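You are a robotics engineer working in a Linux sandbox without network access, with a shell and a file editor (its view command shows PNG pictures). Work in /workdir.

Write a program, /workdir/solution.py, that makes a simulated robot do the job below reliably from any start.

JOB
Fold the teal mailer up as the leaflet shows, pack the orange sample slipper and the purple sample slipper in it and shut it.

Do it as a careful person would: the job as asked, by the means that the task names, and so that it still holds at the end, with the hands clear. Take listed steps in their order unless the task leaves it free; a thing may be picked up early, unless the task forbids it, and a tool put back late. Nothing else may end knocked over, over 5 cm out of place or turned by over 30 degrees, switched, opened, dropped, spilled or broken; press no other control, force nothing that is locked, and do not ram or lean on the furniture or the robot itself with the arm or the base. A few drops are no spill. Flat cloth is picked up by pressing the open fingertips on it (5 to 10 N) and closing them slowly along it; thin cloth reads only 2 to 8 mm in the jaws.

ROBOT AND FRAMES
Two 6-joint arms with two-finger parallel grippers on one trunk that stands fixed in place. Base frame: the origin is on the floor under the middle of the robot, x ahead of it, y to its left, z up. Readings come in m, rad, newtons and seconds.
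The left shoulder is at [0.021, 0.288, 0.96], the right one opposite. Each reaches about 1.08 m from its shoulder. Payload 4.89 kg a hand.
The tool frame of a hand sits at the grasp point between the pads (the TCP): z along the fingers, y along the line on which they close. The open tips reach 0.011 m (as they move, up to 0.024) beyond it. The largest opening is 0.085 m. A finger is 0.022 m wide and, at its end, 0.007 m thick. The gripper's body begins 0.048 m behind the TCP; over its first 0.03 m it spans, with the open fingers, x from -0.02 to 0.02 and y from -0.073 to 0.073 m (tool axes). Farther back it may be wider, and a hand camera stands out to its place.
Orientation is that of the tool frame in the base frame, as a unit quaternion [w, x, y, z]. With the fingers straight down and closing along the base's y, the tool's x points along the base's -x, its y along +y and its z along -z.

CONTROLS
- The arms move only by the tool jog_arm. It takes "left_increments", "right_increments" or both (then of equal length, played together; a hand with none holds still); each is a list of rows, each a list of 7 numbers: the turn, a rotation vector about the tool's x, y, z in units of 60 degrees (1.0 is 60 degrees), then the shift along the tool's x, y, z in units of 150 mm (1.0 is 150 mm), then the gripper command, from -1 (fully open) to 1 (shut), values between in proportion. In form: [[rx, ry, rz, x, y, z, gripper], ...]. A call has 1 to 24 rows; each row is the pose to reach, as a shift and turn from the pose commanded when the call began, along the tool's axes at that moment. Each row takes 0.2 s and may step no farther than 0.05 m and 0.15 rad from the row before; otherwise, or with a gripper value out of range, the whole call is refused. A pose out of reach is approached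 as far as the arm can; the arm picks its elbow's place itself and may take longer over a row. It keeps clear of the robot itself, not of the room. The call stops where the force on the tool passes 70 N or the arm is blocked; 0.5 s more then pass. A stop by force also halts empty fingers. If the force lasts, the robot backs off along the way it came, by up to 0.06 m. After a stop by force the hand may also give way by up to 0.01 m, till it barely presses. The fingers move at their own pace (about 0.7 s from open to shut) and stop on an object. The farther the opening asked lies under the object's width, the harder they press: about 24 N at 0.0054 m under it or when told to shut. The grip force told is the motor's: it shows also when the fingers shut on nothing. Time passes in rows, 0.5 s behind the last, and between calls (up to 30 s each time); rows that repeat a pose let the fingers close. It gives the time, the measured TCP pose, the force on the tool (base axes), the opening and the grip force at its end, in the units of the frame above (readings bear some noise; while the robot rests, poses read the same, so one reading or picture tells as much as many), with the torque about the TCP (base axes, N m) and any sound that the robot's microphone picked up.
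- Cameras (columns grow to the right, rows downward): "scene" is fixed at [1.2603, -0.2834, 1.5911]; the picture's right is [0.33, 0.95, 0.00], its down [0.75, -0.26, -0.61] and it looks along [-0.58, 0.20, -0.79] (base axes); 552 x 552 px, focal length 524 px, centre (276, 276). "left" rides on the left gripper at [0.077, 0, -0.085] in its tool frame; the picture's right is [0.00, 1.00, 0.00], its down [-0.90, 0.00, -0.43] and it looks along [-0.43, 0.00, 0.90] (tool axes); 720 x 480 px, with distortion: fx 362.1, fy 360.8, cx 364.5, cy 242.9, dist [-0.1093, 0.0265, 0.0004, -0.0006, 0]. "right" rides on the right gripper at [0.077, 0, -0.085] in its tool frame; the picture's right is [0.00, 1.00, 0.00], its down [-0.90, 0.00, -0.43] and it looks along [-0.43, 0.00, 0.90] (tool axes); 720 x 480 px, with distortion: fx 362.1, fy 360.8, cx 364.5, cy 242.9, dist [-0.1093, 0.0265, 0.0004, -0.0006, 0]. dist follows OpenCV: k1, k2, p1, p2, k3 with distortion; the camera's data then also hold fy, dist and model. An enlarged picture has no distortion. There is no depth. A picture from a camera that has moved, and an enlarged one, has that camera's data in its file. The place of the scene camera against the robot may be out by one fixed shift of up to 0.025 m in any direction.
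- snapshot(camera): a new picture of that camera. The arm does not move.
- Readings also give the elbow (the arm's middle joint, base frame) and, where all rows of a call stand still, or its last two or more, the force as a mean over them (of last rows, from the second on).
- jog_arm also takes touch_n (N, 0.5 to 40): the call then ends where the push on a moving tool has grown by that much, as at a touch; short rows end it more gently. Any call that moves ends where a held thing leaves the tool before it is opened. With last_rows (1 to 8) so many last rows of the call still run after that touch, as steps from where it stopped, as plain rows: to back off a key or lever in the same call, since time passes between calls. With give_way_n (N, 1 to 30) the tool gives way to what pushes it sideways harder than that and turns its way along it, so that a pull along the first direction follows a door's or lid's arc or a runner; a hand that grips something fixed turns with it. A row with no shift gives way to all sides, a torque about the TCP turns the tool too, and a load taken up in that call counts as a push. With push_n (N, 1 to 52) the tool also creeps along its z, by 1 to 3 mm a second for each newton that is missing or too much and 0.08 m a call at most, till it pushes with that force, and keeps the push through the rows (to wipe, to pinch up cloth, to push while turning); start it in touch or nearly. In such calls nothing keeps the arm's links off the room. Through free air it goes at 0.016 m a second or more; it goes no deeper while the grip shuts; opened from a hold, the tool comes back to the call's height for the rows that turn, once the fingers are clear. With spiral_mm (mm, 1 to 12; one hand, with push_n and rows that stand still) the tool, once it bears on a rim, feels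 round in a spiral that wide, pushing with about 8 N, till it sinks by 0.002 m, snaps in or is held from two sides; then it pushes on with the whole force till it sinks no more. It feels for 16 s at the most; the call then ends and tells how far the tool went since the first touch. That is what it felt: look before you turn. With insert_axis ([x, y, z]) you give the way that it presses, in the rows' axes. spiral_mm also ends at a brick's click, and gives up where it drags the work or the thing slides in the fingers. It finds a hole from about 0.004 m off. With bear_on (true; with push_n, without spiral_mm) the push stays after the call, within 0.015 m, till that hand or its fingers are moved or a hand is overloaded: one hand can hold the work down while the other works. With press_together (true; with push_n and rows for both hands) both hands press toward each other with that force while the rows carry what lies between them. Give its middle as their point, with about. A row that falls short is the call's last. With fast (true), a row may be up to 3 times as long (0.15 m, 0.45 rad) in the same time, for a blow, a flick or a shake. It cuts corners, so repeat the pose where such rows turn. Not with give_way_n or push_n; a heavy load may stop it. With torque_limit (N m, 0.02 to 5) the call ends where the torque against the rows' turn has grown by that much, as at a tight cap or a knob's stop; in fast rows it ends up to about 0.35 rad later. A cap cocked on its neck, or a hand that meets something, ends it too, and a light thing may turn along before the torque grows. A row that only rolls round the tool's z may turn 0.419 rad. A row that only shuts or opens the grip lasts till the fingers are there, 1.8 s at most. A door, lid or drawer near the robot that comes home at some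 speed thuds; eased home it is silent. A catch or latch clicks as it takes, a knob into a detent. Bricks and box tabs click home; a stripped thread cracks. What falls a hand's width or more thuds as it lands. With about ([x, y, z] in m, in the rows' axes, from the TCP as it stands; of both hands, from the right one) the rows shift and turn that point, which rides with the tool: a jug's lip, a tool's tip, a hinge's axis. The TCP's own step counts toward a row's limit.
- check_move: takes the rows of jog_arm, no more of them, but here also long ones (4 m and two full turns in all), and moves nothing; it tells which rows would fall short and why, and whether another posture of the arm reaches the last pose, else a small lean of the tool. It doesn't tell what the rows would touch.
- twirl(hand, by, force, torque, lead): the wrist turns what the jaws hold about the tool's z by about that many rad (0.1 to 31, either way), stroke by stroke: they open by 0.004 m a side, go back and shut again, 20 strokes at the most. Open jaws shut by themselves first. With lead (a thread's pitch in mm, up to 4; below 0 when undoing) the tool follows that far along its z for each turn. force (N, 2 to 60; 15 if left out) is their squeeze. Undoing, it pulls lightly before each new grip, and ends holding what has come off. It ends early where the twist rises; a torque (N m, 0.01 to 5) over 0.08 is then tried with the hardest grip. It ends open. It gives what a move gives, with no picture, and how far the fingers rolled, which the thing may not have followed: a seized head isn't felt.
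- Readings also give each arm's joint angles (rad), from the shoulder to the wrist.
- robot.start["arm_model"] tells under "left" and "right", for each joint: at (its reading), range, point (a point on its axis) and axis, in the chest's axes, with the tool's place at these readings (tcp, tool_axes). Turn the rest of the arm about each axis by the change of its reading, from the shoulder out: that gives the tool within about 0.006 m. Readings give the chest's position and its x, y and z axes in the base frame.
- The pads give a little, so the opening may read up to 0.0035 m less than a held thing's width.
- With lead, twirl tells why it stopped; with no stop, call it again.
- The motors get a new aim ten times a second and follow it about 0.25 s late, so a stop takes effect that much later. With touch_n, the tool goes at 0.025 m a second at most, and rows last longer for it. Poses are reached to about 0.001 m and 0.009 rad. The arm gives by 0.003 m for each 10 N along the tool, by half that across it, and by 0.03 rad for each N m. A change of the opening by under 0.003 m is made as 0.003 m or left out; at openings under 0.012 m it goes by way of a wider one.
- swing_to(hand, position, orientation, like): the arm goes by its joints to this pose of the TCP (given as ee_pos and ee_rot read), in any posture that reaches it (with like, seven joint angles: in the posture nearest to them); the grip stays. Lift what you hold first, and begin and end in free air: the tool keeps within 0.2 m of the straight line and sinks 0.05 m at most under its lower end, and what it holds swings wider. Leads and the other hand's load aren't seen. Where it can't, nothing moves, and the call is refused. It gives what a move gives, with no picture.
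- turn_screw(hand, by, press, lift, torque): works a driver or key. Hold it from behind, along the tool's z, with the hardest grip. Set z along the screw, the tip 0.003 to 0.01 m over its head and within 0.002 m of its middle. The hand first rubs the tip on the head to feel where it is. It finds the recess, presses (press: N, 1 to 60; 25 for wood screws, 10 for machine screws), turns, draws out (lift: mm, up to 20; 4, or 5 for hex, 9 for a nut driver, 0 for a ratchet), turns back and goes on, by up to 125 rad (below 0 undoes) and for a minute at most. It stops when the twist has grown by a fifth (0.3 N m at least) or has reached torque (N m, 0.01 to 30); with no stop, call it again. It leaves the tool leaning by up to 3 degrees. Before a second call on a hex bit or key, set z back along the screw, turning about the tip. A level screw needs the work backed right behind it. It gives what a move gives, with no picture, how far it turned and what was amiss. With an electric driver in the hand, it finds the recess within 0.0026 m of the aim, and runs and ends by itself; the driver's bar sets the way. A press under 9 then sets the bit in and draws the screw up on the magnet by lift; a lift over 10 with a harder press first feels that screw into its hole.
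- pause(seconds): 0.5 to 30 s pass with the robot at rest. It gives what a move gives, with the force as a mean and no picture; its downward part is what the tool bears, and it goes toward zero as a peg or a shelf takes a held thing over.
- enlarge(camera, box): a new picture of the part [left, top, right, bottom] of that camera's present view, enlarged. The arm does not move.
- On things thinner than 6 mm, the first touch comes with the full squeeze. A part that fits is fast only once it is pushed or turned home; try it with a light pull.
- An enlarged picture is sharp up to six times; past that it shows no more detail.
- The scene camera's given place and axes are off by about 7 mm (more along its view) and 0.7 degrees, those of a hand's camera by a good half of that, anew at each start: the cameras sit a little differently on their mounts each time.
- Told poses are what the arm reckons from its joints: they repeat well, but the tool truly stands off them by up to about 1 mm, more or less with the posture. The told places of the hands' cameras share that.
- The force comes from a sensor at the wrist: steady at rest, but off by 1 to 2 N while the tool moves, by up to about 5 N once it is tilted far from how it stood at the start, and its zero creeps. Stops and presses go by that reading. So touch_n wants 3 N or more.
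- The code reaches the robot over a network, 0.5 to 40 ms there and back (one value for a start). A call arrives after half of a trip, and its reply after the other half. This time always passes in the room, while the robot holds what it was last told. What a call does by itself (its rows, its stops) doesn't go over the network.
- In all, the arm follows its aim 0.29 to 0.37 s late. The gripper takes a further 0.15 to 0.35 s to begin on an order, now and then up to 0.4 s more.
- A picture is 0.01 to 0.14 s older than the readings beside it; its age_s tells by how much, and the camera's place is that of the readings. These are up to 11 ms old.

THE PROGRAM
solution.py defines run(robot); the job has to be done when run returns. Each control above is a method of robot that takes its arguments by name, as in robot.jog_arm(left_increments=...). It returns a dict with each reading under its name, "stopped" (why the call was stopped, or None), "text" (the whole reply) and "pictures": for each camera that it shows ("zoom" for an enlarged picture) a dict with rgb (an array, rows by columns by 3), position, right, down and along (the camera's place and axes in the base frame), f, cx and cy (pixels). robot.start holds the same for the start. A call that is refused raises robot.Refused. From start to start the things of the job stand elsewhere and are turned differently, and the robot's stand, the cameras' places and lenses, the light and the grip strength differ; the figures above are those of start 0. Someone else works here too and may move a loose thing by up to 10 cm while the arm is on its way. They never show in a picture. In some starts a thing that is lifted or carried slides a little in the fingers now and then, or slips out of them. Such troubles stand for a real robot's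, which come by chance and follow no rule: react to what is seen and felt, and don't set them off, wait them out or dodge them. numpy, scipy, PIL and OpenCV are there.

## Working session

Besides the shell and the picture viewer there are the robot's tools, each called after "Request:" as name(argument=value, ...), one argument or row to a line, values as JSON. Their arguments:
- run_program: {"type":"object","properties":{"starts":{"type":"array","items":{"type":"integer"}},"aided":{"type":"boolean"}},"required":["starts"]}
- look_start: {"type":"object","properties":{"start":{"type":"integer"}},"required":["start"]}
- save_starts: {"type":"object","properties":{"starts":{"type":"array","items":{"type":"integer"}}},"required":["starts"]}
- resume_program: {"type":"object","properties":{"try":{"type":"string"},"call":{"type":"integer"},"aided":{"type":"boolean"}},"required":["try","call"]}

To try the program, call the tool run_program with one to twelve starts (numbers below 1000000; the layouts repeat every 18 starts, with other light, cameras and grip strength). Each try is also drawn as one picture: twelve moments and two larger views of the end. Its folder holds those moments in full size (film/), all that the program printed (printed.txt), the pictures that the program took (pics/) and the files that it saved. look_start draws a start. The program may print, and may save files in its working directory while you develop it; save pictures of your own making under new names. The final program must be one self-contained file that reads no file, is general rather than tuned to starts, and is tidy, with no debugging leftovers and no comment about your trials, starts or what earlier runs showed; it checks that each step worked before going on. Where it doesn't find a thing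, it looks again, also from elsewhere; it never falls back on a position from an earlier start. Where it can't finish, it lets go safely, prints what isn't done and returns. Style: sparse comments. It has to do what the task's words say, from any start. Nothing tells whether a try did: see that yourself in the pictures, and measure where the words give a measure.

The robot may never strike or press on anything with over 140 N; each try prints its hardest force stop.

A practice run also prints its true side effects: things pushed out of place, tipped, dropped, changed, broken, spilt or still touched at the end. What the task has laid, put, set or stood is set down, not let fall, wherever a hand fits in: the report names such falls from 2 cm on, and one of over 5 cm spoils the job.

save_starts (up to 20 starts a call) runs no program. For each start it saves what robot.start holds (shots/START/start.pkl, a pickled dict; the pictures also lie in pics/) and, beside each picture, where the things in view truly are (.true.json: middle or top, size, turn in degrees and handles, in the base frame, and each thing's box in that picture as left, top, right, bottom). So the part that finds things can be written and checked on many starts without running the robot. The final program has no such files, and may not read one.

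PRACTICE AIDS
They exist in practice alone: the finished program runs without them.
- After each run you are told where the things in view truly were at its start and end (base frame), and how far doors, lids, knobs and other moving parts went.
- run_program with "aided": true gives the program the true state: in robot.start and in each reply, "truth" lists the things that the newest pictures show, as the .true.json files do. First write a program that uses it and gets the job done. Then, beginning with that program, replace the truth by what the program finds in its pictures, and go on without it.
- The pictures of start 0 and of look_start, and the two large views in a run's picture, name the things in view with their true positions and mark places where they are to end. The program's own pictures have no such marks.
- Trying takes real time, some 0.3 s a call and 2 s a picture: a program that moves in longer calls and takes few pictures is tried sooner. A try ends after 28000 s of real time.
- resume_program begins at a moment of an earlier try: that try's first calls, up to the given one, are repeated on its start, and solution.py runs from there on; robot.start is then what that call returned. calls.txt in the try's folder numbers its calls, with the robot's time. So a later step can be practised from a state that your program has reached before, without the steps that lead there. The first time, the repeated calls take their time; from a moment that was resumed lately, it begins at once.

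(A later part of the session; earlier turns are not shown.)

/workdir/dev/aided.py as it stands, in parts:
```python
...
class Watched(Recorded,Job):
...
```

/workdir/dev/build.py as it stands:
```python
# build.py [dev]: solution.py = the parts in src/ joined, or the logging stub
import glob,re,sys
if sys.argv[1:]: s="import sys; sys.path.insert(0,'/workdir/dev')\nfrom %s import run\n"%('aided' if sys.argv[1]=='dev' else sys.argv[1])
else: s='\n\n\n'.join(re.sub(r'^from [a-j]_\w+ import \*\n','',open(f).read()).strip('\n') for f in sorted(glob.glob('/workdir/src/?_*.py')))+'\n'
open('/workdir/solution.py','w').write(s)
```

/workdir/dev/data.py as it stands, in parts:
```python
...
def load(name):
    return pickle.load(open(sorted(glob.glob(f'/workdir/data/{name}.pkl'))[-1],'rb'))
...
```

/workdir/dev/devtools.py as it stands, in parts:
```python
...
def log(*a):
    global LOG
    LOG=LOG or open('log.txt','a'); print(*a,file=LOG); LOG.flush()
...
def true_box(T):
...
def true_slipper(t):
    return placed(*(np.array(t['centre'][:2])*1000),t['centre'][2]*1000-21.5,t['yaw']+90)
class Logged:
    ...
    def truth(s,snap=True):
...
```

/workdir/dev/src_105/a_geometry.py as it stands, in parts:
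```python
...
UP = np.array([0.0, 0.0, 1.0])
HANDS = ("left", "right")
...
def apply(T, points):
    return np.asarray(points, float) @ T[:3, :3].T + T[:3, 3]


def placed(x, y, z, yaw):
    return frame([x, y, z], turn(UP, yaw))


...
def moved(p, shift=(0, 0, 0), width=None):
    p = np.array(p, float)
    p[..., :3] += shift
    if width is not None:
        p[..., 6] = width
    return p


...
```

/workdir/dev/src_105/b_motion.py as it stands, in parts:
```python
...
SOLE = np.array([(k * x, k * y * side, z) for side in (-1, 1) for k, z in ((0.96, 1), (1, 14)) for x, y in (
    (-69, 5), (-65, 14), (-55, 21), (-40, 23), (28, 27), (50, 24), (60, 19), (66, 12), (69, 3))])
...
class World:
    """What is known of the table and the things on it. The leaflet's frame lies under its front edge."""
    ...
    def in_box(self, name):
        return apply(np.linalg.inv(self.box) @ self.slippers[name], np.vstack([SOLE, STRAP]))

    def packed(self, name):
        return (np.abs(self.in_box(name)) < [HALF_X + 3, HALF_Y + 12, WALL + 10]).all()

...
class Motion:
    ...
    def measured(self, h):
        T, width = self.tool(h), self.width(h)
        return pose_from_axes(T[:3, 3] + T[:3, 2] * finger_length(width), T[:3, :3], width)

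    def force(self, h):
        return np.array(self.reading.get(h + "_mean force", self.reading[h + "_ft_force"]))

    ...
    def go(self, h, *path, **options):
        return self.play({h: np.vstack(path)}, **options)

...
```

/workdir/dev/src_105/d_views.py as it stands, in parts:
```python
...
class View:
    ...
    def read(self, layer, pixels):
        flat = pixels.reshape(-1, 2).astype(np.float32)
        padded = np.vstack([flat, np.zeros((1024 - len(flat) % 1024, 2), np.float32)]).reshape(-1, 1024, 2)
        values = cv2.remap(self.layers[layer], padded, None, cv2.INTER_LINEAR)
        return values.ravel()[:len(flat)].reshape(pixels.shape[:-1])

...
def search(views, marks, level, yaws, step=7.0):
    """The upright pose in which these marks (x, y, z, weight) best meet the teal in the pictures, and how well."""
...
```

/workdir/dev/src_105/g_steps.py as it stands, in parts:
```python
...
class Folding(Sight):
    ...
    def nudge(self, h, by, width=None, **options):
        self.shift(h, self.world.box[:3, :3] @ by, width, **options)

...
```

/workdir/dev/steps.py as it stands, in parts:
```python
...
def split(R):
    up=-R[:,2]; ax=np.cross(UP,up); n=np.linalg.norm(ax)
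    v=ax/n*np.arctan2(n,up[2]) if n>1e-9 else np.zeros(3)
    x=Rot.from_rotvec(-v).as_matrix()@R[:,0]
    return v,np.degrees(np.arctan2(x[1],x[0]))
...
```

```bash
cd /workdir; cd dev; python3 - <<'EOF'
from data import *
import re
o=[]
for d in sorted(glob.glob('/workdir/data/0[6-9]*_start*')):
    if int(d[14:17])<66: continue
    got=set()
    for k in range(len(glob.glob(d+'/*.pkl'))-1):
        try: D=pickle.load(open(f'{d}/{k}.pkl','rb'))
        except Exception: break
        if D['kind']!='look' or min(D['after']['folds'][h+' inner'] for h in HANDS)<80: continue
        W=World(); W.__dict__.update(D['after']); T={}
        for s in D['shots'][-3:]: T.update(s['truth'])
        B=true_box(T)
        for n in W.slippers:
            t=T.get(n+' sample slipper')
            if n not in got and W.packed(n) and t and B is not None:
                got.add(n); P=apply(np.linalg.inv(B)@true_slipper(t),SOLE); Q=W.in_box(n); o.append((np.abs(P[:,0]).max(),np.abs(Q[:,0]).max(),P[:,1].min(),Q[:,1].min()))
        if len(got)==2: break
o=np.array(o); q=[0,10,50,90,97,100]; print(len(o),'true x',np.percentile(o[:,0],q),'est',np.percentile(o[:,1],q),'err',np.percentile(o[:,1]-o[:,0],q))
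f=o[o[:,2]<-30]; print('true y',np.percentile(f[:,2],q),'est',np.percentile(f[:,3],q),'err',np.percentile(f[:,3]-f[:,2],q))
z=[float(m[1]) for f in glob.glob('/workdir/runs/0[6-9]*/log.txt') for m in re.finditer(r'shut_lid<fold [^\n]*?[LR]\[ *[-\d.]+ +-5[3-7]\.\d* +(6\d\.\d*|7[0-5]\.\d*) *\] f\[[^\]]*\] w0',open(f).read())]
print(len(z),np.percentile(z,q))
EOF
cat > s_254.py <<'EOF'
from aided import *
def run(robot):
    b=Watched(robot); W=b.world; b.truth(); W.box[2,3]=739.5
    h=max(HANDS,key=lambda h:b.aim[h][2]); b.aim[h][6]=0; top=moved(b.aim[h],-UP*30); lid=lambda:b.seen['teal mailer lid']['now']
    print(apply(np.linalg.inv(W.box),top[:3]),lid())
    for z in (-7,-10,-13,-16):
        b.go(h,[moved(top,UP*k) for k in (4,z)],step=6,rest=1); print(z,b.force(h),round(b.measured(h)[2]-739.5,1),lid())
    b.nudge(h,UP*40,rest=10); print('  free',lid())
EOF
python3 build.py s_254
```

```text
57 true x [75.2 77.  79.6 83.5 84.3 84.9] est [69.  78.1 81.1 83.4 84.2 85.1] err [-9.4 -0.3  0.9  2.8  3.5  4.1]
true y [-59.1 -57.3 -55.  -51.5 -50.3 -44.5] est [-59.6 -58.  -55.5 -51.6 -50.3 -49.4] err [-11.5  -1.6   0.4   1.4   2.1   2.5]
30 [60.  63.5 63.7 64.4 65.6 69.8]
```

Request:
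resume_program(
  try="105_start254",
  call=457,
  aided=true,
)

```text
start 254: the program crashed; ended at 754 s after 2 calls; force stops 1, the hardest at 83 N; side effects: gift box lid is still touched; picture: runs/107_start254/film.png
truly, at the start (base frame, m): teal mailer middle [0.733, 0.081, 0.741], turned 28.0 degrees; orange sample slipper middle [0.35, 0.03, 0.761], turned 21.0 degrees; teal mailer inside top [0.731, 0.084, 0.743], turned 28.0 degrees; purple sample slipper middle [1.052, 0.111, 0.761], turned 29.0 degrees; mailer leaflet middle [0.745, 0.487, 0.873], turned -5.0 degrees; teal mailer tuck flap middle [0.595, 0.339, 0.741], turned to -0.0 degrees (shut 90.0, open 0.0); teal mailer lid middle [0.64, 0.256, 0.741], turned to -0.0 degrees (shut 90.0, open 0.0); teal mailer left front ear middle [0.667, -0.067, 0.741], turned to -0.0 degrees (shut 90.0, open 0.0); teal mailer right lid wing middle [0.74, 0.311, 0.741], turned to 0.0 degrees (shut 90.0, open 0.0); teal mailer left lid wing middle [0.539, 0.204, 0.741], turned to 0.0 degrees (shut 90.0, open 0.0); teal mailer back wall middle [0.686, 0.169, 0.741], turned to -0.0 degrees (shut 90.0, open 0.0); teal mailer left inner wall middle [0.553, -0.016, 0.741], turned to 0.0 degrees (shut 90.0, open 0.0); teal mailer front wall middle [0.78, -0.007, 0.741], turned to 0.0 degrees (shut 90.0, open 0.0); teal mailer left wall top middle [0.584, 0.001, 0.741], turned to 0.0 degrees (shut 90.0, open 0.0); teal mailer right back ear middle [0.8, 0.228, 0.741], turned to 0.0 degrees (shut 90.0, open 0.0); teal mailer left outer wall middle [0.615, 0.018, 0.741], turned to 0.0 degrees (shut 90.0, open 0.0)
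truly, at the end (base frame, m): teal mailer middle [0.468, -0.002, 0.741], turned -88.0 degrees; orange sample slipper middle [0.501, -0.012, 0.764], turned -1.0 degrees; teal mailer inside top [0.472, -0.002, 0.743], turned -88.0 degrees; purple sample slipper middle [0.444, 0.014, 0.764], turned 180.0 degrees; teal mailer lid middle [0.469, -0.002, 0.804], turned to 91.4 degrees (shut 90.0, open 0.0); teal mailer back wall middle [0.535, 0.001, 0.774], turned to 90.6 degrees (shut 90.0, open 0.0); teal mailer tuck flap middle [0.404, -0.004, 0.773], turned to 88.1 degrees (shut 90.0, open 0.0); teal mailer front wall middle [0.4, -0.005, 0.774], turned to 89.3 degrees (shut 90.0, open 0.0); teal mailer left wall top middle [0.464, 0.096, 0.807], turned to 89.2 degrees (shut 90.0, open 0.0); teal mailer left lid wing middle [0.465, 0.088, 0.78], turned to 89.1 degrees (shut 90.0, open 0.0); teal mailer right wall top middle [0.472, -0.099, 0.806], turned to 91.7 degrees (shut 90.0, open 0.0); teal mailer right lid wing middle [0.472, -0.091, 0.78], turned to 90.9 degrees (shut 90.0, open 0.0); teal mailer left inner wall middle [0.464, 0.092, 0.775], turned to 90.1 degrees (shut 90.0, open 0.0); teal mailer left front ear middle [0.427, 0.094, 0.773], turned to 89.6 degrees (shut 90.0, open 0.0); teal mailer right inner wall middle [0.472, -0.096, 0.774], turned to 87.7 degrees (shut 90.0, open 0.0); teal mailer right front ear middle [0.435, -0.101, 0.773], turned to 89.6 degrees (shut 90.0, open 0.0)
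truly, parts that move: teal mailer tuck flap turns from 90 (shut) to 0 (open) degrees: -0 at the start, -0 to 115.4 on the way, 88.1 at the end; teal mailer lid turns from 90 (shut) to 0 (open) degrees: -0 at the start, -0 to 91.4 on the way, 91.4 at the end; teal mailer left front ear turns from 90 (shut) to 0 (open) degrees: -0 at the start, -0 to 89.6 on the way, 89.6 at the end; teal mailer right lid wing turns from 90 (shut) to 0 (open) degrees: 0 at the start, 0 to 91 on the way, 90.9 at the end; teal mailer left lid wing turns from 90 (shut) to 0 (open) degrees: 0 at the start, 0 to 90.8 on the way, 89.1 at the end; teal mailer back wall turns from 90 (shut) to 0 (open) degrees: -0 at the start, -0 to 91.2 on the way, 90.6 at the end; teal mailer left inner wall turns from 90 (shut) to 0 (open) degrees: 0 at the start, 0 to 90.2 on the way, 90.1 at the end; teal mailer front wall turns from 90 (shut) to 0 (open) degrees: 0 at the start, 0 to 90.4 on the way, 89.3 at the end
[ -1.4 -27.9  38.5] 88.5
Traceback (most recent call last):
  File "/workdir/dev/s_254.py", line 7, in run
    b.go(h,[moved(top,UP*k) for k in (4,z)],step=6,rest=1); print(z,b.force(h),round(b.measured(h)[2]-739.5,1),lid())
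    ~~~~^^^^^^^^^^^^^^^^^^^^^^^^^^^^^^^^^^^^^^^^^^^^^^^^^^
  File "/workdir/src/b_motion.py", line 166, in go
    return self.play({h: np.vstack(path)}, **options)
           ~~~~~~~~~^^^^^^^^^^^^^^^^^^^^^^^^^^^^^^^^^
  File "/workdir/src/b_motion.py", line 154, in play
    raise Trouble(f"a move was stopped ({why})")
a_geometry.Trouble: a move was stopped (stopped in row 7 (right hand): the force on the tool passed its limit at 83 N (the readings are from after the stop); the commanded pose is now the measured one)
```

```bash
cd /workdir/dev; cat > s_254.py <<'EOF'
from aided import *
def run(robot):
    b=Watched(robot); W=b.world; b.truth(); W.box=placed(467,-2,739.5,-88)
    h='right'; b.aim[h][6]=0; top=moved(b.aim[h],-UP*30); lid=lambda:b.seen['teal mailer lid']['now']
    print(apply(np.linalg.inv(W.box),top[:3]),lid())
    if abs(top[2]-739.5-68)>4: return
    for z in (-7,-10,-13):
        b.go(h,[moved(top,UP*k) for k in (4,z)],step=6,rest=1); print(z,b.force(h),round(b.measured(h)[2]-739.5,1),lid())
    b.nudge(h,UP*40,rest=10); print('  free',lid())
EOF
```

```text
(no output)
```

Request:
resume_program(
  try="105_start254",
  call=456,
  aided=true,
)

```text
start 254: the program ran to its end; ended at 759 s after 5 calls; force stops 0; side effects: none; picture: runs/108_start254/film.png
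truly, at the start (base frame, m): teal mailer middle [0.733, 0.081, 0.741], turned 28.0 degrees; orange sample slipper middle [0.35, 0.03, 0.761], turned 21.0 degrees; teal mailer inside top [0.731, 0.084, 0.743], turned 28.0 degrees; purple sample slipper middle [1.052, 0.111, 0.761], turned 29.0 degrees; mailer leaflet middle [0.745, 0.487, 0.873], turned -5.0 degrees; teal mailer tuck flap middle [0.595, 0.339, 0.741], turned to -0.0 degrees (shut 90.0, open 0.0); teal mailer lid middle [0.64, 0.256, 0.741], turned to -0.0 degrees (shut 90.0, open 0.0); teal mailer left front ear middle [0.667, -0.067, 0.741], turned to -0.0 degrees (shut 90.0, open 0.0); teal mailer right lid wing middle [0.74, 0.311, 0.741], turned to 0.0 degrees (shut 90.0, open 0.0); teal mailer left lid wing middle [0.539, 0.204, 0.741], turned to 0.0 degrees (shut 90.0, open 0.0); teal mailer back wall middle [0.686, 0.169, 0.741], turned to -0.0 degrees (shut 90.0, open 0.0); teal mailer left inner wall middle [0.553, -0.016, 0.741], turned to 0.0 degrees (shut 90.0, open 0.0); teal mailer front wall middle [0.78, -0.007, 0.741], turned to 0.0 degrees (shut 90.0, open 0.0); teal mailer left wall top middle [0.584, 0.001, 0.741], turned to 0.0 degrees (shut 90.0, open 0.0); teal mailer right back ear middle [0.8, 0.228, 0.741], turned to 0.0 degrees (shut 90.0, open 0.0); teal mailer left outer wall middle [0.615, 0.018, 0.741], turned to 0.0 degrees (shut 90.0, open 0.0)
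truly, at the end (base frame, m): teal mailer middle [0.467, -0.002, 0.741], turned -88.0 degrees; orange sample slipper middle [0.501, -0.012, 0.764], turned -1.0 degrees; teal mailer inside top [0.471, -0.002, 0.743], turned -88.0 degrees; purple sample slipper middle [0.444, 0.014, 0.764], turned -180.0 degrees; teal mailer back wall middle [0.534, 0.001, 0.774], turned to 90.5 degrees (shut 90.0, open 0.0); teal mailer lid middle [0.468, -0.002, 0.804], turned to 91.5 degrees (shut 90.0, open 0.0); teal mailer tuck flap middle [0.403, -0.005, 0.773], turned to 88.1 degrees (shut 90.0, open 0.0); teal mailer front wall middle [0.399, -0.005, 0.774], turned to 89.3 degrees (shut 90.0, open 0.0); teal mailer left wall top middle [0.463, 0.096, 0.807], turned to 89.3 degrees (shut 90.0, open 0.0); teal mailer right wall top middle [0.471, -0.1, 0.806], turned to 91.7 degrees (shut 90.0, open 0.0); teal mailer left lid wing middle [0.464, 0.088, 0.78], turned to 89.1 degrees (shut 90.0, open 0.0); teal mailer right lid wing middle [0.471, -0.091, 0.78], turned to 90.9 degrees (shut 90.0, open 0.0); teal mailer left inner wall middle [0.463, 0.092, 0.775], turned to 90.1 degrees (shut 90.0, open 0.0); teal mailer left front ear middle [0.426, 0.094, 0.773], turned to 89.6 degrees (shut 90.0, open 0.0); teal mailer right inner wall middle [0.471, -0.096, 0.774], turned to 87.7 degrees (shut 90.0, open 0.0); teal mailer right front ear middle [0.434, -0.101, 0.773], turned to 89.6 degrees (shut 90.0, open 0.0)
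truly, parts that move: teal mailer tuck flap turns from 90 (shut) to 0 (open) degrees: -0 at the start, -0 to 115.4 on the way, 88.1 at the end; teal mailer lid turns from 90 (shut) to 0 (open) degrees: -0 at the start, -0 to 91.5 on the way, 91.5 at the end; teal mailer left front ear turns from 90 (shut) to 0 (open) degrees: -0 at the start, -0 to 89.6 on the way, 89.6 at the end; teal mailer right lid wing turns from 90 (shut) to 0 (open) degrees: 0 at the start, 0 to 91 on the way, 90.9 at the end; teal mailer left lid wing turns from 90 (shut) to 0 (open) degrees: 0 at the start, 0 to 90.8 on the way, 89.1 at the end; teal mailer back wall turns from 90 (shut) to 0 (open) degrees: -0 at the start, -0 to 91.2 on the way, 90.5 at the end; teal mailer left inner wall turns from 90 (shut) to 0 (open) degrees: 0 at the start, 0 to 90.2 on the way, 90.1 at the end; teal mailer front wall turns from 90 (shut) to 0 (open) degrees: 0 at the start, 0 to 90.4 on the way, 89.3 at the end
[ -1.3 -27.2  67.7] 85.1
-7 [-3.5 -3.  19.3] 68.5 88.5
-10 [-3.5 -3.7 18.2] 64.4 91.5
-13 [-6.6 -3.8 24.2] 64.3 91.5
  free 91.5
```

```bash
cd /workdir; python3 dev/build.py; grep -h "^truth" runs/106_start254/log.txt; python3 - <<'EOF'
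import re,glob
for l in open('/workdir/runs/106_start254/log.txt'):
    if 'shut_lid' in l and int(l.split()[0][1:])<24: print(l.split()[0],re.search(r'[LR]\[.*?\] f\[.*?\]',l)[0],*re.findall(r'(?:Lid|Tk|lW|rW)=\d+',l),*re.findall(r'BOX.*?\]',l))
o=[]
for f in sorted(glob.glob('/workdir/runs/0[6-9]*/log.txt')):
    L=[l for l in open(f) if 'shut_lid' in l and l[0]=='#']
    y=[float(m[1].split()[1]) for l in L for m in re.finditer(r'BOX \[(.*?)\]',l)]
    if L: o.append(f"{f[14:17]}_{f[23:-8]}:{min(y+[0]):.0f}")
print(*o)
EOF
```

```text
truth [494.4  -0.8] -88.4
#4 L[-7.6 72.2 35.1] f[0.1 0.7 1. ] Lid=12 Tk=59 lW=91 rW=91 BOX [ 0.2 -1.4  1.5]
#6 R[  0.9  25.3 228.4] f[ 0.6 -0.9  2.1] Lid=12 Tk=59 lW=91 rW=91 BOX [ 0.1 -2.4  1.5]
#7 R[  0.3   6.5 215.2] f[-0.5  0.1  1.7] Lid=17 Tk=61 lW=91 rW=91 BOX [ 0.1 -2.4  1.5]
#8 R[  0.1  -8.1 197.7] f[ 0.3 -0.6  3.4] Lid=23 Tk=71 lW=91 rW=91 BOX [ 0.1 -2.4  1.5]
#9 R[  0.3 -18.2 177.2] f[-0.6 -0.8  4.3] Lid=29 Tk=84 lW=91 rW=91 BOX [ 0.1 -2.4  1.5]
#10 R[  0.4 -28.8 150.4] f[ 0.6 -1.9  4.6] Lid=40 Tk=97 lW=91 rW=91 BOX [ 0.1 -2.4  1.5]
#11 R[  0.3 -32.9 125.6] f[ 0.5 -2.8  4.5] Lid=50 Tk=108 lW=91 rW=91 BOX [ 0.2 -1.4  1.5]
#12 R[  0.8 -34.2 108.4] f[-0.1 -3.3  4.4] Lid=57 Tk=113 lW=91 rW=91 BOX [ 0.2 -1.4  1.5]
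#13 R[  0.2 -37.2  99.5] f[ 1.2 -3.4  5.8] Lid=62 Tk=112 lW=91 rW=91 BOX [ 0.2 -1.4  1.5]
#14 R[  0.4 -39.3  92.6] f[ 0.4 -5.3  5.9] Lid=66 Tk=111 lW=91 rW=91 BOX [ 0.2 -1.4  1.5]
#15 R[  0.2 -41.2  87.8] f[ 0.1 -2.6  5.4] Lid=69 Tk=109 lW=91 rW=91 BOX [ 0.2 -1.4  1.5]
#16 R[  0.2 -54.5  86. ] f[-0.2 -0.7  4.5] Lid=70 Tk=102 lW=91 rW=91 BOX [-0.  -7.4  1.5]
#17 R[  0.3 -64.9  86.6] f[-1.1  0.6  3.1] Lid=72 Tk=102 lW=91 rW=91 BOX [-0.1 -9.4  1.5]
#18 R[  0.5 -70.7  81.9] f[-0.3  0.2  2. ] Lid=79 Tk=98 lW=91 rW=91 BOX [ -0.1 -10.4   1.5]
#19 R[  0.4 -69.2  72.4] f[0.1 2.1 9.5] Lid=85 Tk=95 lW=89 rW=91 BOX [ -0.1 -10.4   1.5]
#20 R[  0.  -70.   63.1] f[-0.2  3.3  7.9] Lid=86 Tk=94 lW=88 rW=91 BOX [ -0.5 -25.4   1.5]
#21 R[  0.4 -71.9  88.3] f[-1.   0.   0.2] Lid=85 Tk=94 lW=89 rW=91 BOX [  0.5 -25.4   1.5]
#22 R[  0.  -55.8  97.9] f[-0.3 -0.1  0.1] Lid=85 Tk=94 lW=89 rW=91 BOX [  0.5 -25.4   1.5]
#23 R[  0.1 -55.4  64.9] f[ 2.  -1.5 10.7] Lid=91 Tk=88 lW=89 rW=91 BOX [  0.5 -25.4   1.5]
064_41:-6 065_36:-4 067_114:-2 067_116:-4 070_114:-4 070_119:0 070_122:-2 070_125:-2 070_126:-3 070_127:-4 070_128:0 070_129:0 076_152:-1 080_181:-11 081_181:-3 082_181:-5 083_160:-7 083_161:-203 083_162:-207 083_164:-9 083_165:-11 083_167:-8 083_188:-202 083_199:-5 084_161:-5 096_236:-11 096_240:-11 096_241:-11 096_247:-10 096_250:-8 096_251:-6
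```

```bash
cd /workdir; grep -n "clear_of_lid\|retaken\|stowed" src/*.py | cut -c1-110; grep -n "class Folding" -A8 src/g_steps.py
```

```text
src/b_motion.py:47:    def clear_of_lid(self, name):
src/i_pack.py:31:        self.dead_ends, self.retaken, self.failed_grips = [], [], []
src/i_pack.py:211:    def stowed(self, name):
src/i_pack.py:215:        return world.packed(name) and (world.clear_of_lid(name) and leaves_room or self.reta
src/i_pack.py:226:            self.retaken.append(name)
src/j_job.py:111:        self.pack(next(name for name in SLIPPERS if not self.stowed(name)))
src/j_job.py:131:        yield "packing the slippers", lambda: all(map(self.stowed, SLIPPERS)), self.pack_next
19:class Folding(Sight):
20-    """The folds. The hand h works on the mailer's side of the same name while the other one holds it."""
21-
22-    def on(self, path, h="right"):
23-        return carried(self.world.box, mirrored(path, SIGN[h]))
24-
25-    def felt(self, h, zero):
26-        return (self.force(h) - zero) @ self.world.box[:3, :3]
27-
```

```bash
cd /workdir; ls src dev | head -150; grep -n "def clear_of_lid" -A16 src/b_motion.py; grep -n "def shut_lid" -A130 src/g_steps.py
```

```text
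dev:
__pycache__
a.py
aided.py
back.json
build.py
corners.pkl
d.sh
data.py
devtools.py
drops.py
dry.py
dry2.py
ed.py
ends.py
grips.py
hands.py
inspect_stub.py
l.sh
lay.py
lib0.py
lids.py
mc.sh
mont.py
mz.py
old_e_steps.py
p.sh
p1.py
packstate.pkl
q.sh
r.sh
rec.py
redrop.json
resume.py
s_254.py
s_262.py
s_265.py
s_back.py
s_cling.py
s_drag.py
s_drop.py
s_force.py
s_grip.py
s_grip2.py
s_held.py
s_knock.py
s_pack.py
s_probe.py
s_redrop.py
s_shut.py
s_side.py
sides.py
solution_058.py
solution_066.py
solution_071.py
solution_075.py
solution_086.py
solution_097.py
solution_105.py
src_051
src_054
src_057
src_058
src_066
src_068
src_070
src_071
src_075
src_083
src_086
src_097
src_105
st.py
stance.py
steps.py
stub_a.py
t1.py
t10.py
t11.py
t12.py
t13.py
t14.py
t14.sh
t15.py
t16.py
t17.py
t18.py
t19.py
t2.py
t20.py
t21.py
t22.py
t23.py
t24.py
t25.py
t26.py
t27.py
t28.py
t29.py
t3.py
t30.py
t31.py
t32.py
t33.py
t34.py
t4.py
t5.py
t6.py
t7.py
t8.py
t9.py
top.py
v1.py
v2.py
v232.py
v3.py
vis0.py

src:
__pycache__
a_geometry.py
b_motion.py
c_paths.py
d_views.py
e_fit.py
f_sight.py
g_steps.py
h_plan.py
i_pack.py
j_job.py
47:    def clear_of_lid(self, name):
48-        points = self.in_box(name)
49-        return np.abs(points[:, 0]).max() < WING_X + 4 and points[:, 1].min() > 4 - HALF_Y and points[:, 2].max() < WALL
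50-
51-    def move_box(self, box):
52-        for name in filter(self.packed, self.slippers):
53-            self.slippers[name] = box @ np.linalg.inv(self.box) @ self.slippers[name]
54-        self.box = box
55-
56-    def room_distance(self, points):
57-        p = apply(np.linalg.inv(self.leaflet), points)
58-        face = p[..., 2] * cos(LEAFLET_SLOPE) - p[..., 1] * sin(LEAFLET_SLOPE)
59-        leaflet = np.hypot(np.maximum(np.maximum(face, p[..., 2] - LEAFLET_HEIGHT), -p[..., 1]).clip(0),
60-                           (np.abs(p[..., 0]) - LEAFLET_WIDTH / 2).clip(0))
61-        wall = TABLE_WIDTH + 20 - apply(np.linalg.inv(self.corner), points)[..., 1]
62-        beam = np.hypot((points[..., 0] - 180).clip(0), (points[..., 2] - 810).clip(0))
63-        post = length(points[..., :2] - [20, 0]) - 35
290:    def shut_lid(self, h):
291-        self.back_up(h)
292-        path = self.on(shutting_path(self.world.folds["lid"]), h)
293-        self.travel(h, moved(path[0], UP * 10), ("lid", "tuck"))
294-        for p in path:
295-            self.go(h, p, step=8, loose=True)
296-        self.nudge(h, -UP * 9, step=4)
297-        self.nudge(h, UP * 30, width=0)
298-        self.go(h, self.on(moved(LID_TOP, UP * 30)), rest=1)
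299-        zero = self.force(h)
300-        self.go(h, self.on([moved(LID_TOP, UP * z) for z in (4, -7)]), step=6, rest=1)
301-        if self.felt(h, zero)[2] > 3:
302-            self.world.folds.update(lid=90, tuck=90)
303-        self.nudge(h, UP * 60)
304-        self.nudge(OTHER[h], [0, 15, 10])
```

```bash
cd /workdir; cat src/j_job.py; cat dev/build.py; cat dev/s_254.py; cat dev/mc.sh
```

```text
from i_pack import *


FOLDS = ([(task, (h,)) for task in ("ears", "side", "wing") for h in HANDS]
         + [(task, HANDS) for task in ("lift back", "back", "stand", "shut")])
FRONT_UP = {"front": 90, "left front ear": -45, "right front ear": -45}


def swept(places, folds):
    """Balls that cover the mailer's edges in these places."""
    points = np.vstack([apply(B, card_outline(folds)) for B in places])
    return np.c_[points, np.full(len(points), 10)]


class Job(Packing):
    """Takes the leaflet's steps one by one, and looks after each move whether it has done what it should."""

    def __init__(self, robot):
        super().__init__(robot)
        self.todo, self.place, self.first_place, self.space = FOLDS, None, None, None

    def attempt(self, what, action):
        try:
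            action()
            return True
        except (Trouble, self.robot.Refused) as trouble:
            print(f"{what}: {trouble}")
            self.come_free()
            return False

    def step(self, what, done, action, tries=5):
        for _ in range(tries):
            if done():
                return True
            self.attempt(what, action)
            if not any(self.attempt("looking", self.look) for _ in range(3)):
                return False
        return done()

    def come_free(self):
        """Loosens both hands from what they touch and draws them back a little."""
        for h in self.highest_first():
            if self.aim[h][2] < self.world.table + 280:
                with contextlib.suppress(Trouble, self.robot.Refused):
                    if self.width(h) > 1.5:
                        self.shift(h, width=min(self.width(h) + 22, 85), rest=3, loose=True)
                    self.go(h, backed(np.r_[self.measured(h)[:3] + UP * 4, self.aim[h][3:]], 25), step=10, loose=True)
                    self.adopt(h)

    def far_slippers(self):
        return [name for name, T in self.world.slippers.items() if length(T[:2, 3]) > 780]

    def clear_away(self, balls, names=SLIPPERS, gap=-5):
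        """Sets aside a slipper that lies among these balls, and tells whether there was one."""
        for name in names:
            room = slipper_gap(self.world.slippers[name], balls[:, :3]) - balls[:, 3]
            if room.min() < gap and not self.world.packed(name):
                self.set_aside(name, np.vstack([balls, self.space]))
                return True
        return False

    def lay_out(self):
        """Decides where the front wall is folded and where all the rest."""
        self.place = self.working_place(FOLDS, self.far_slippers())
        self.first_place, (_, _, stops) = self.front_place(self.place, self.far_slippers())
        self.space = np.vstack([swept(between(self.world.box, self.first_place, 6), {}), swept(stops, FRONT_UP),
                                self.working_space(self.first_place, [("front", ("right",))]),
                                self.working_space(self.place, FOLDS)])

    def begin(self):
        """Makes room, slides the blank within reach or folds its front wall, whichever is next."""
        if self.place is None or apart(self.first_place, self.world.box) > 25:
            self.lay_out()
        if self.clear_away(self.space, sorted(set(SLIPPERS) - set(self.far_slippers())), 0):
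            return
        if apart(self.first_place, self.world.box) > 25:
            self.drag(*self.way_to_drag(self.first_place), self.first_place)
        elif not self.clear_away(self.working_space(self.world.box, [("front", ("right",))])):
            self.fold_front("right")

    def take_to(self, place):
        h, grip, stops = self.way_to_carry(self.world.box, place, SLIPPERS)[1]
        if not self.clear_away(swept(stops, self.world.folds), gap=-12):
            self.carry(h, grip, stops)

    def fold(self, task, hands, action):
        """Makes one fold, or first moves the mailer or a slipper if it cannot be made as they lie."""
        self.todo = [entry for entry in self.todo if entry != (task, hands)]
        self.space = np.vstack([self.working_space(self.world.box, self.todo + [(task, hands)]),
                                swept([self.world.box], self.world.folds)])
        ease, h = max((min(self.ease_of(task, h, [self.world.box])[0], 25), h) for h in hands)
        place = self.working_place([(task, hands)] * 6 + self.todo, SLIPPERS) if ease < 0 else self.world.box
        if apart(place, self.world.box) > 15:
            self.take_to(place)
        elif not self.clear_away(self.working_space(place, [(task, (h,))])):
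            action(h)

    def raise_back(self):
        if LID_END.state(self.world.folds)[0] < 20:
            self.fold("lift back", HANDS, self.lift_back)
        else:
            self.fold("back", HANDS, self.fold_back)

    def fold_side(self, h):
        folds = self.world.folds
        if min(folds["front"], folds["back"]) < 86 and folds[OTHER[h] + " wall"] < 10:
            self.attempt("standing the walls upright", lambda: self.stand_walls(h))
        super().fold_side(h)

    def pack_next(self):
        self.pack(next(name for name in SLIPPERS if not self.stowed(name)))

    def steps(self):
        world = self.world

        def folding(what, creases, angle, task, hands, action):
            return (what, lambda: min(world.folds[name] for name in creases) > angle,
                    lambda: self.fold(task, hands, action))

        yield "feeling for the table", lambda: self.calibration is None, self.feel_table
        yield "folding the front wall", lambda: world.folds["front"] > 84, self.begin, 11
        yield "turning the mailer", lambda: apart(self.place, world.box) < 25, lambda: self.take_to(self.place)
        yield "folding the back wall", lambda: world.folds["back"] > 85, self.raise_back, 8
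        for h in HANDS:
            ears = [h + " front ear", h + " back ear"]
            yield folding(f"folding the {h} ears", ears, 78, "ears", (h,), self.fold_ears)
        yield folding("standing the walls upright", ["front", "back"], 85, "stand", HANDS, self.stand_walls)
        for h in HANDS:
            side = [h + " wall", h + " strip", h + " inner"]
            yield folding(f"folding the {h} side", side, 80, "side", (h,), self.fold_side)
        yield "packing the slippers", lambda: all(map(self.stowed, SLIPPERS)), self.pack_next, 16
        for h in HANDS:
            yield folding(f"folding the {h} wing", [h + " wing"], 83, "wing", (h,), self.fold_wing)
        yield folding("folding the tuck flap", ["tuck"], 35, "shut", HANDS, self.fold_tuck)
        yield folding("shutting the lid", ["lid"], 85, "shut", HANDS, self.shut_lid)

    def work(self):
        """Does the job and gives the steps that are left undone."""
        steps = list(self.steps())
        if any(self.attempt("finding the things", lambda: self.survey(lookout)) for lookout in LOOKOUTS):
            while steps and self.step(*steps[0]):
                steps.pop(0)
        return [what for what, *_ in steps]


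def run(robot):
    undone = Job(robot).work()
    print("Not done: " + ", ".join(undone) if undone else "The mailer is folded, packed and shut.")
# build.py [dev]: solution.py = the parts in src/ joined, or the logging stub
import glob,re,sys
if sys.argv[1:]: s="import sys; sys.path.insert(0,'/workdir/dev')\nfrom %s import run\n"%('aided' if sys.argv[1]=='dev' else sys.argv[1])
else: s='\n\n\n'.join(re.sub(r'^from [a-j]_\w+ import \*\n','',open(f).read()).strip('\n') for f in sorted(glob.glob('/workdir/src/?_*.py')))+'\n'
open('/workdir/solution.py','w').write(s)
from aided import *
def run(robot):
    b=Watched(robot); W=b.world; b.truth(); W.box=placed(467,-2,739.5,-88)
    h='right'; b.aim[h][6]=0; top=moved(b.aim[h],-UP*30); lid=lambda:b.seen['teal mailer lid']['now']
    print(apply(np.linalg.inv(W.box),top[:3]),lid())
    if abs(top[2]-739.5-68)>4: return
    for z in (-7,-10,-13):
        b.go(h,[moved(top,UP*k) for k in (4,z)],step=6,rest=1); print(z,b.force(h),round(b.measured(h)[2]-739.5,1),lid())
    b.nudge(h,UP*40,rest=10); print('  free',lid())
#!/bin/bash
# mc.sh FROM TO: jittered dry runs of all layouts
cd /workdir/dev; export OMP_NUM_THREADS=1 OPENBLAS_NUM_THREADS=1; mkdir -p /tmp/mc
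for s in $(seq $1 $2); do for i in $(seq 0 17); do echo $s $i; done; done | xargs -P2 -L1 sh -c 'timeout 900 python3 t18.py $0 $1 > /tmp/mc/$0_$1.txt 2>&1'
```

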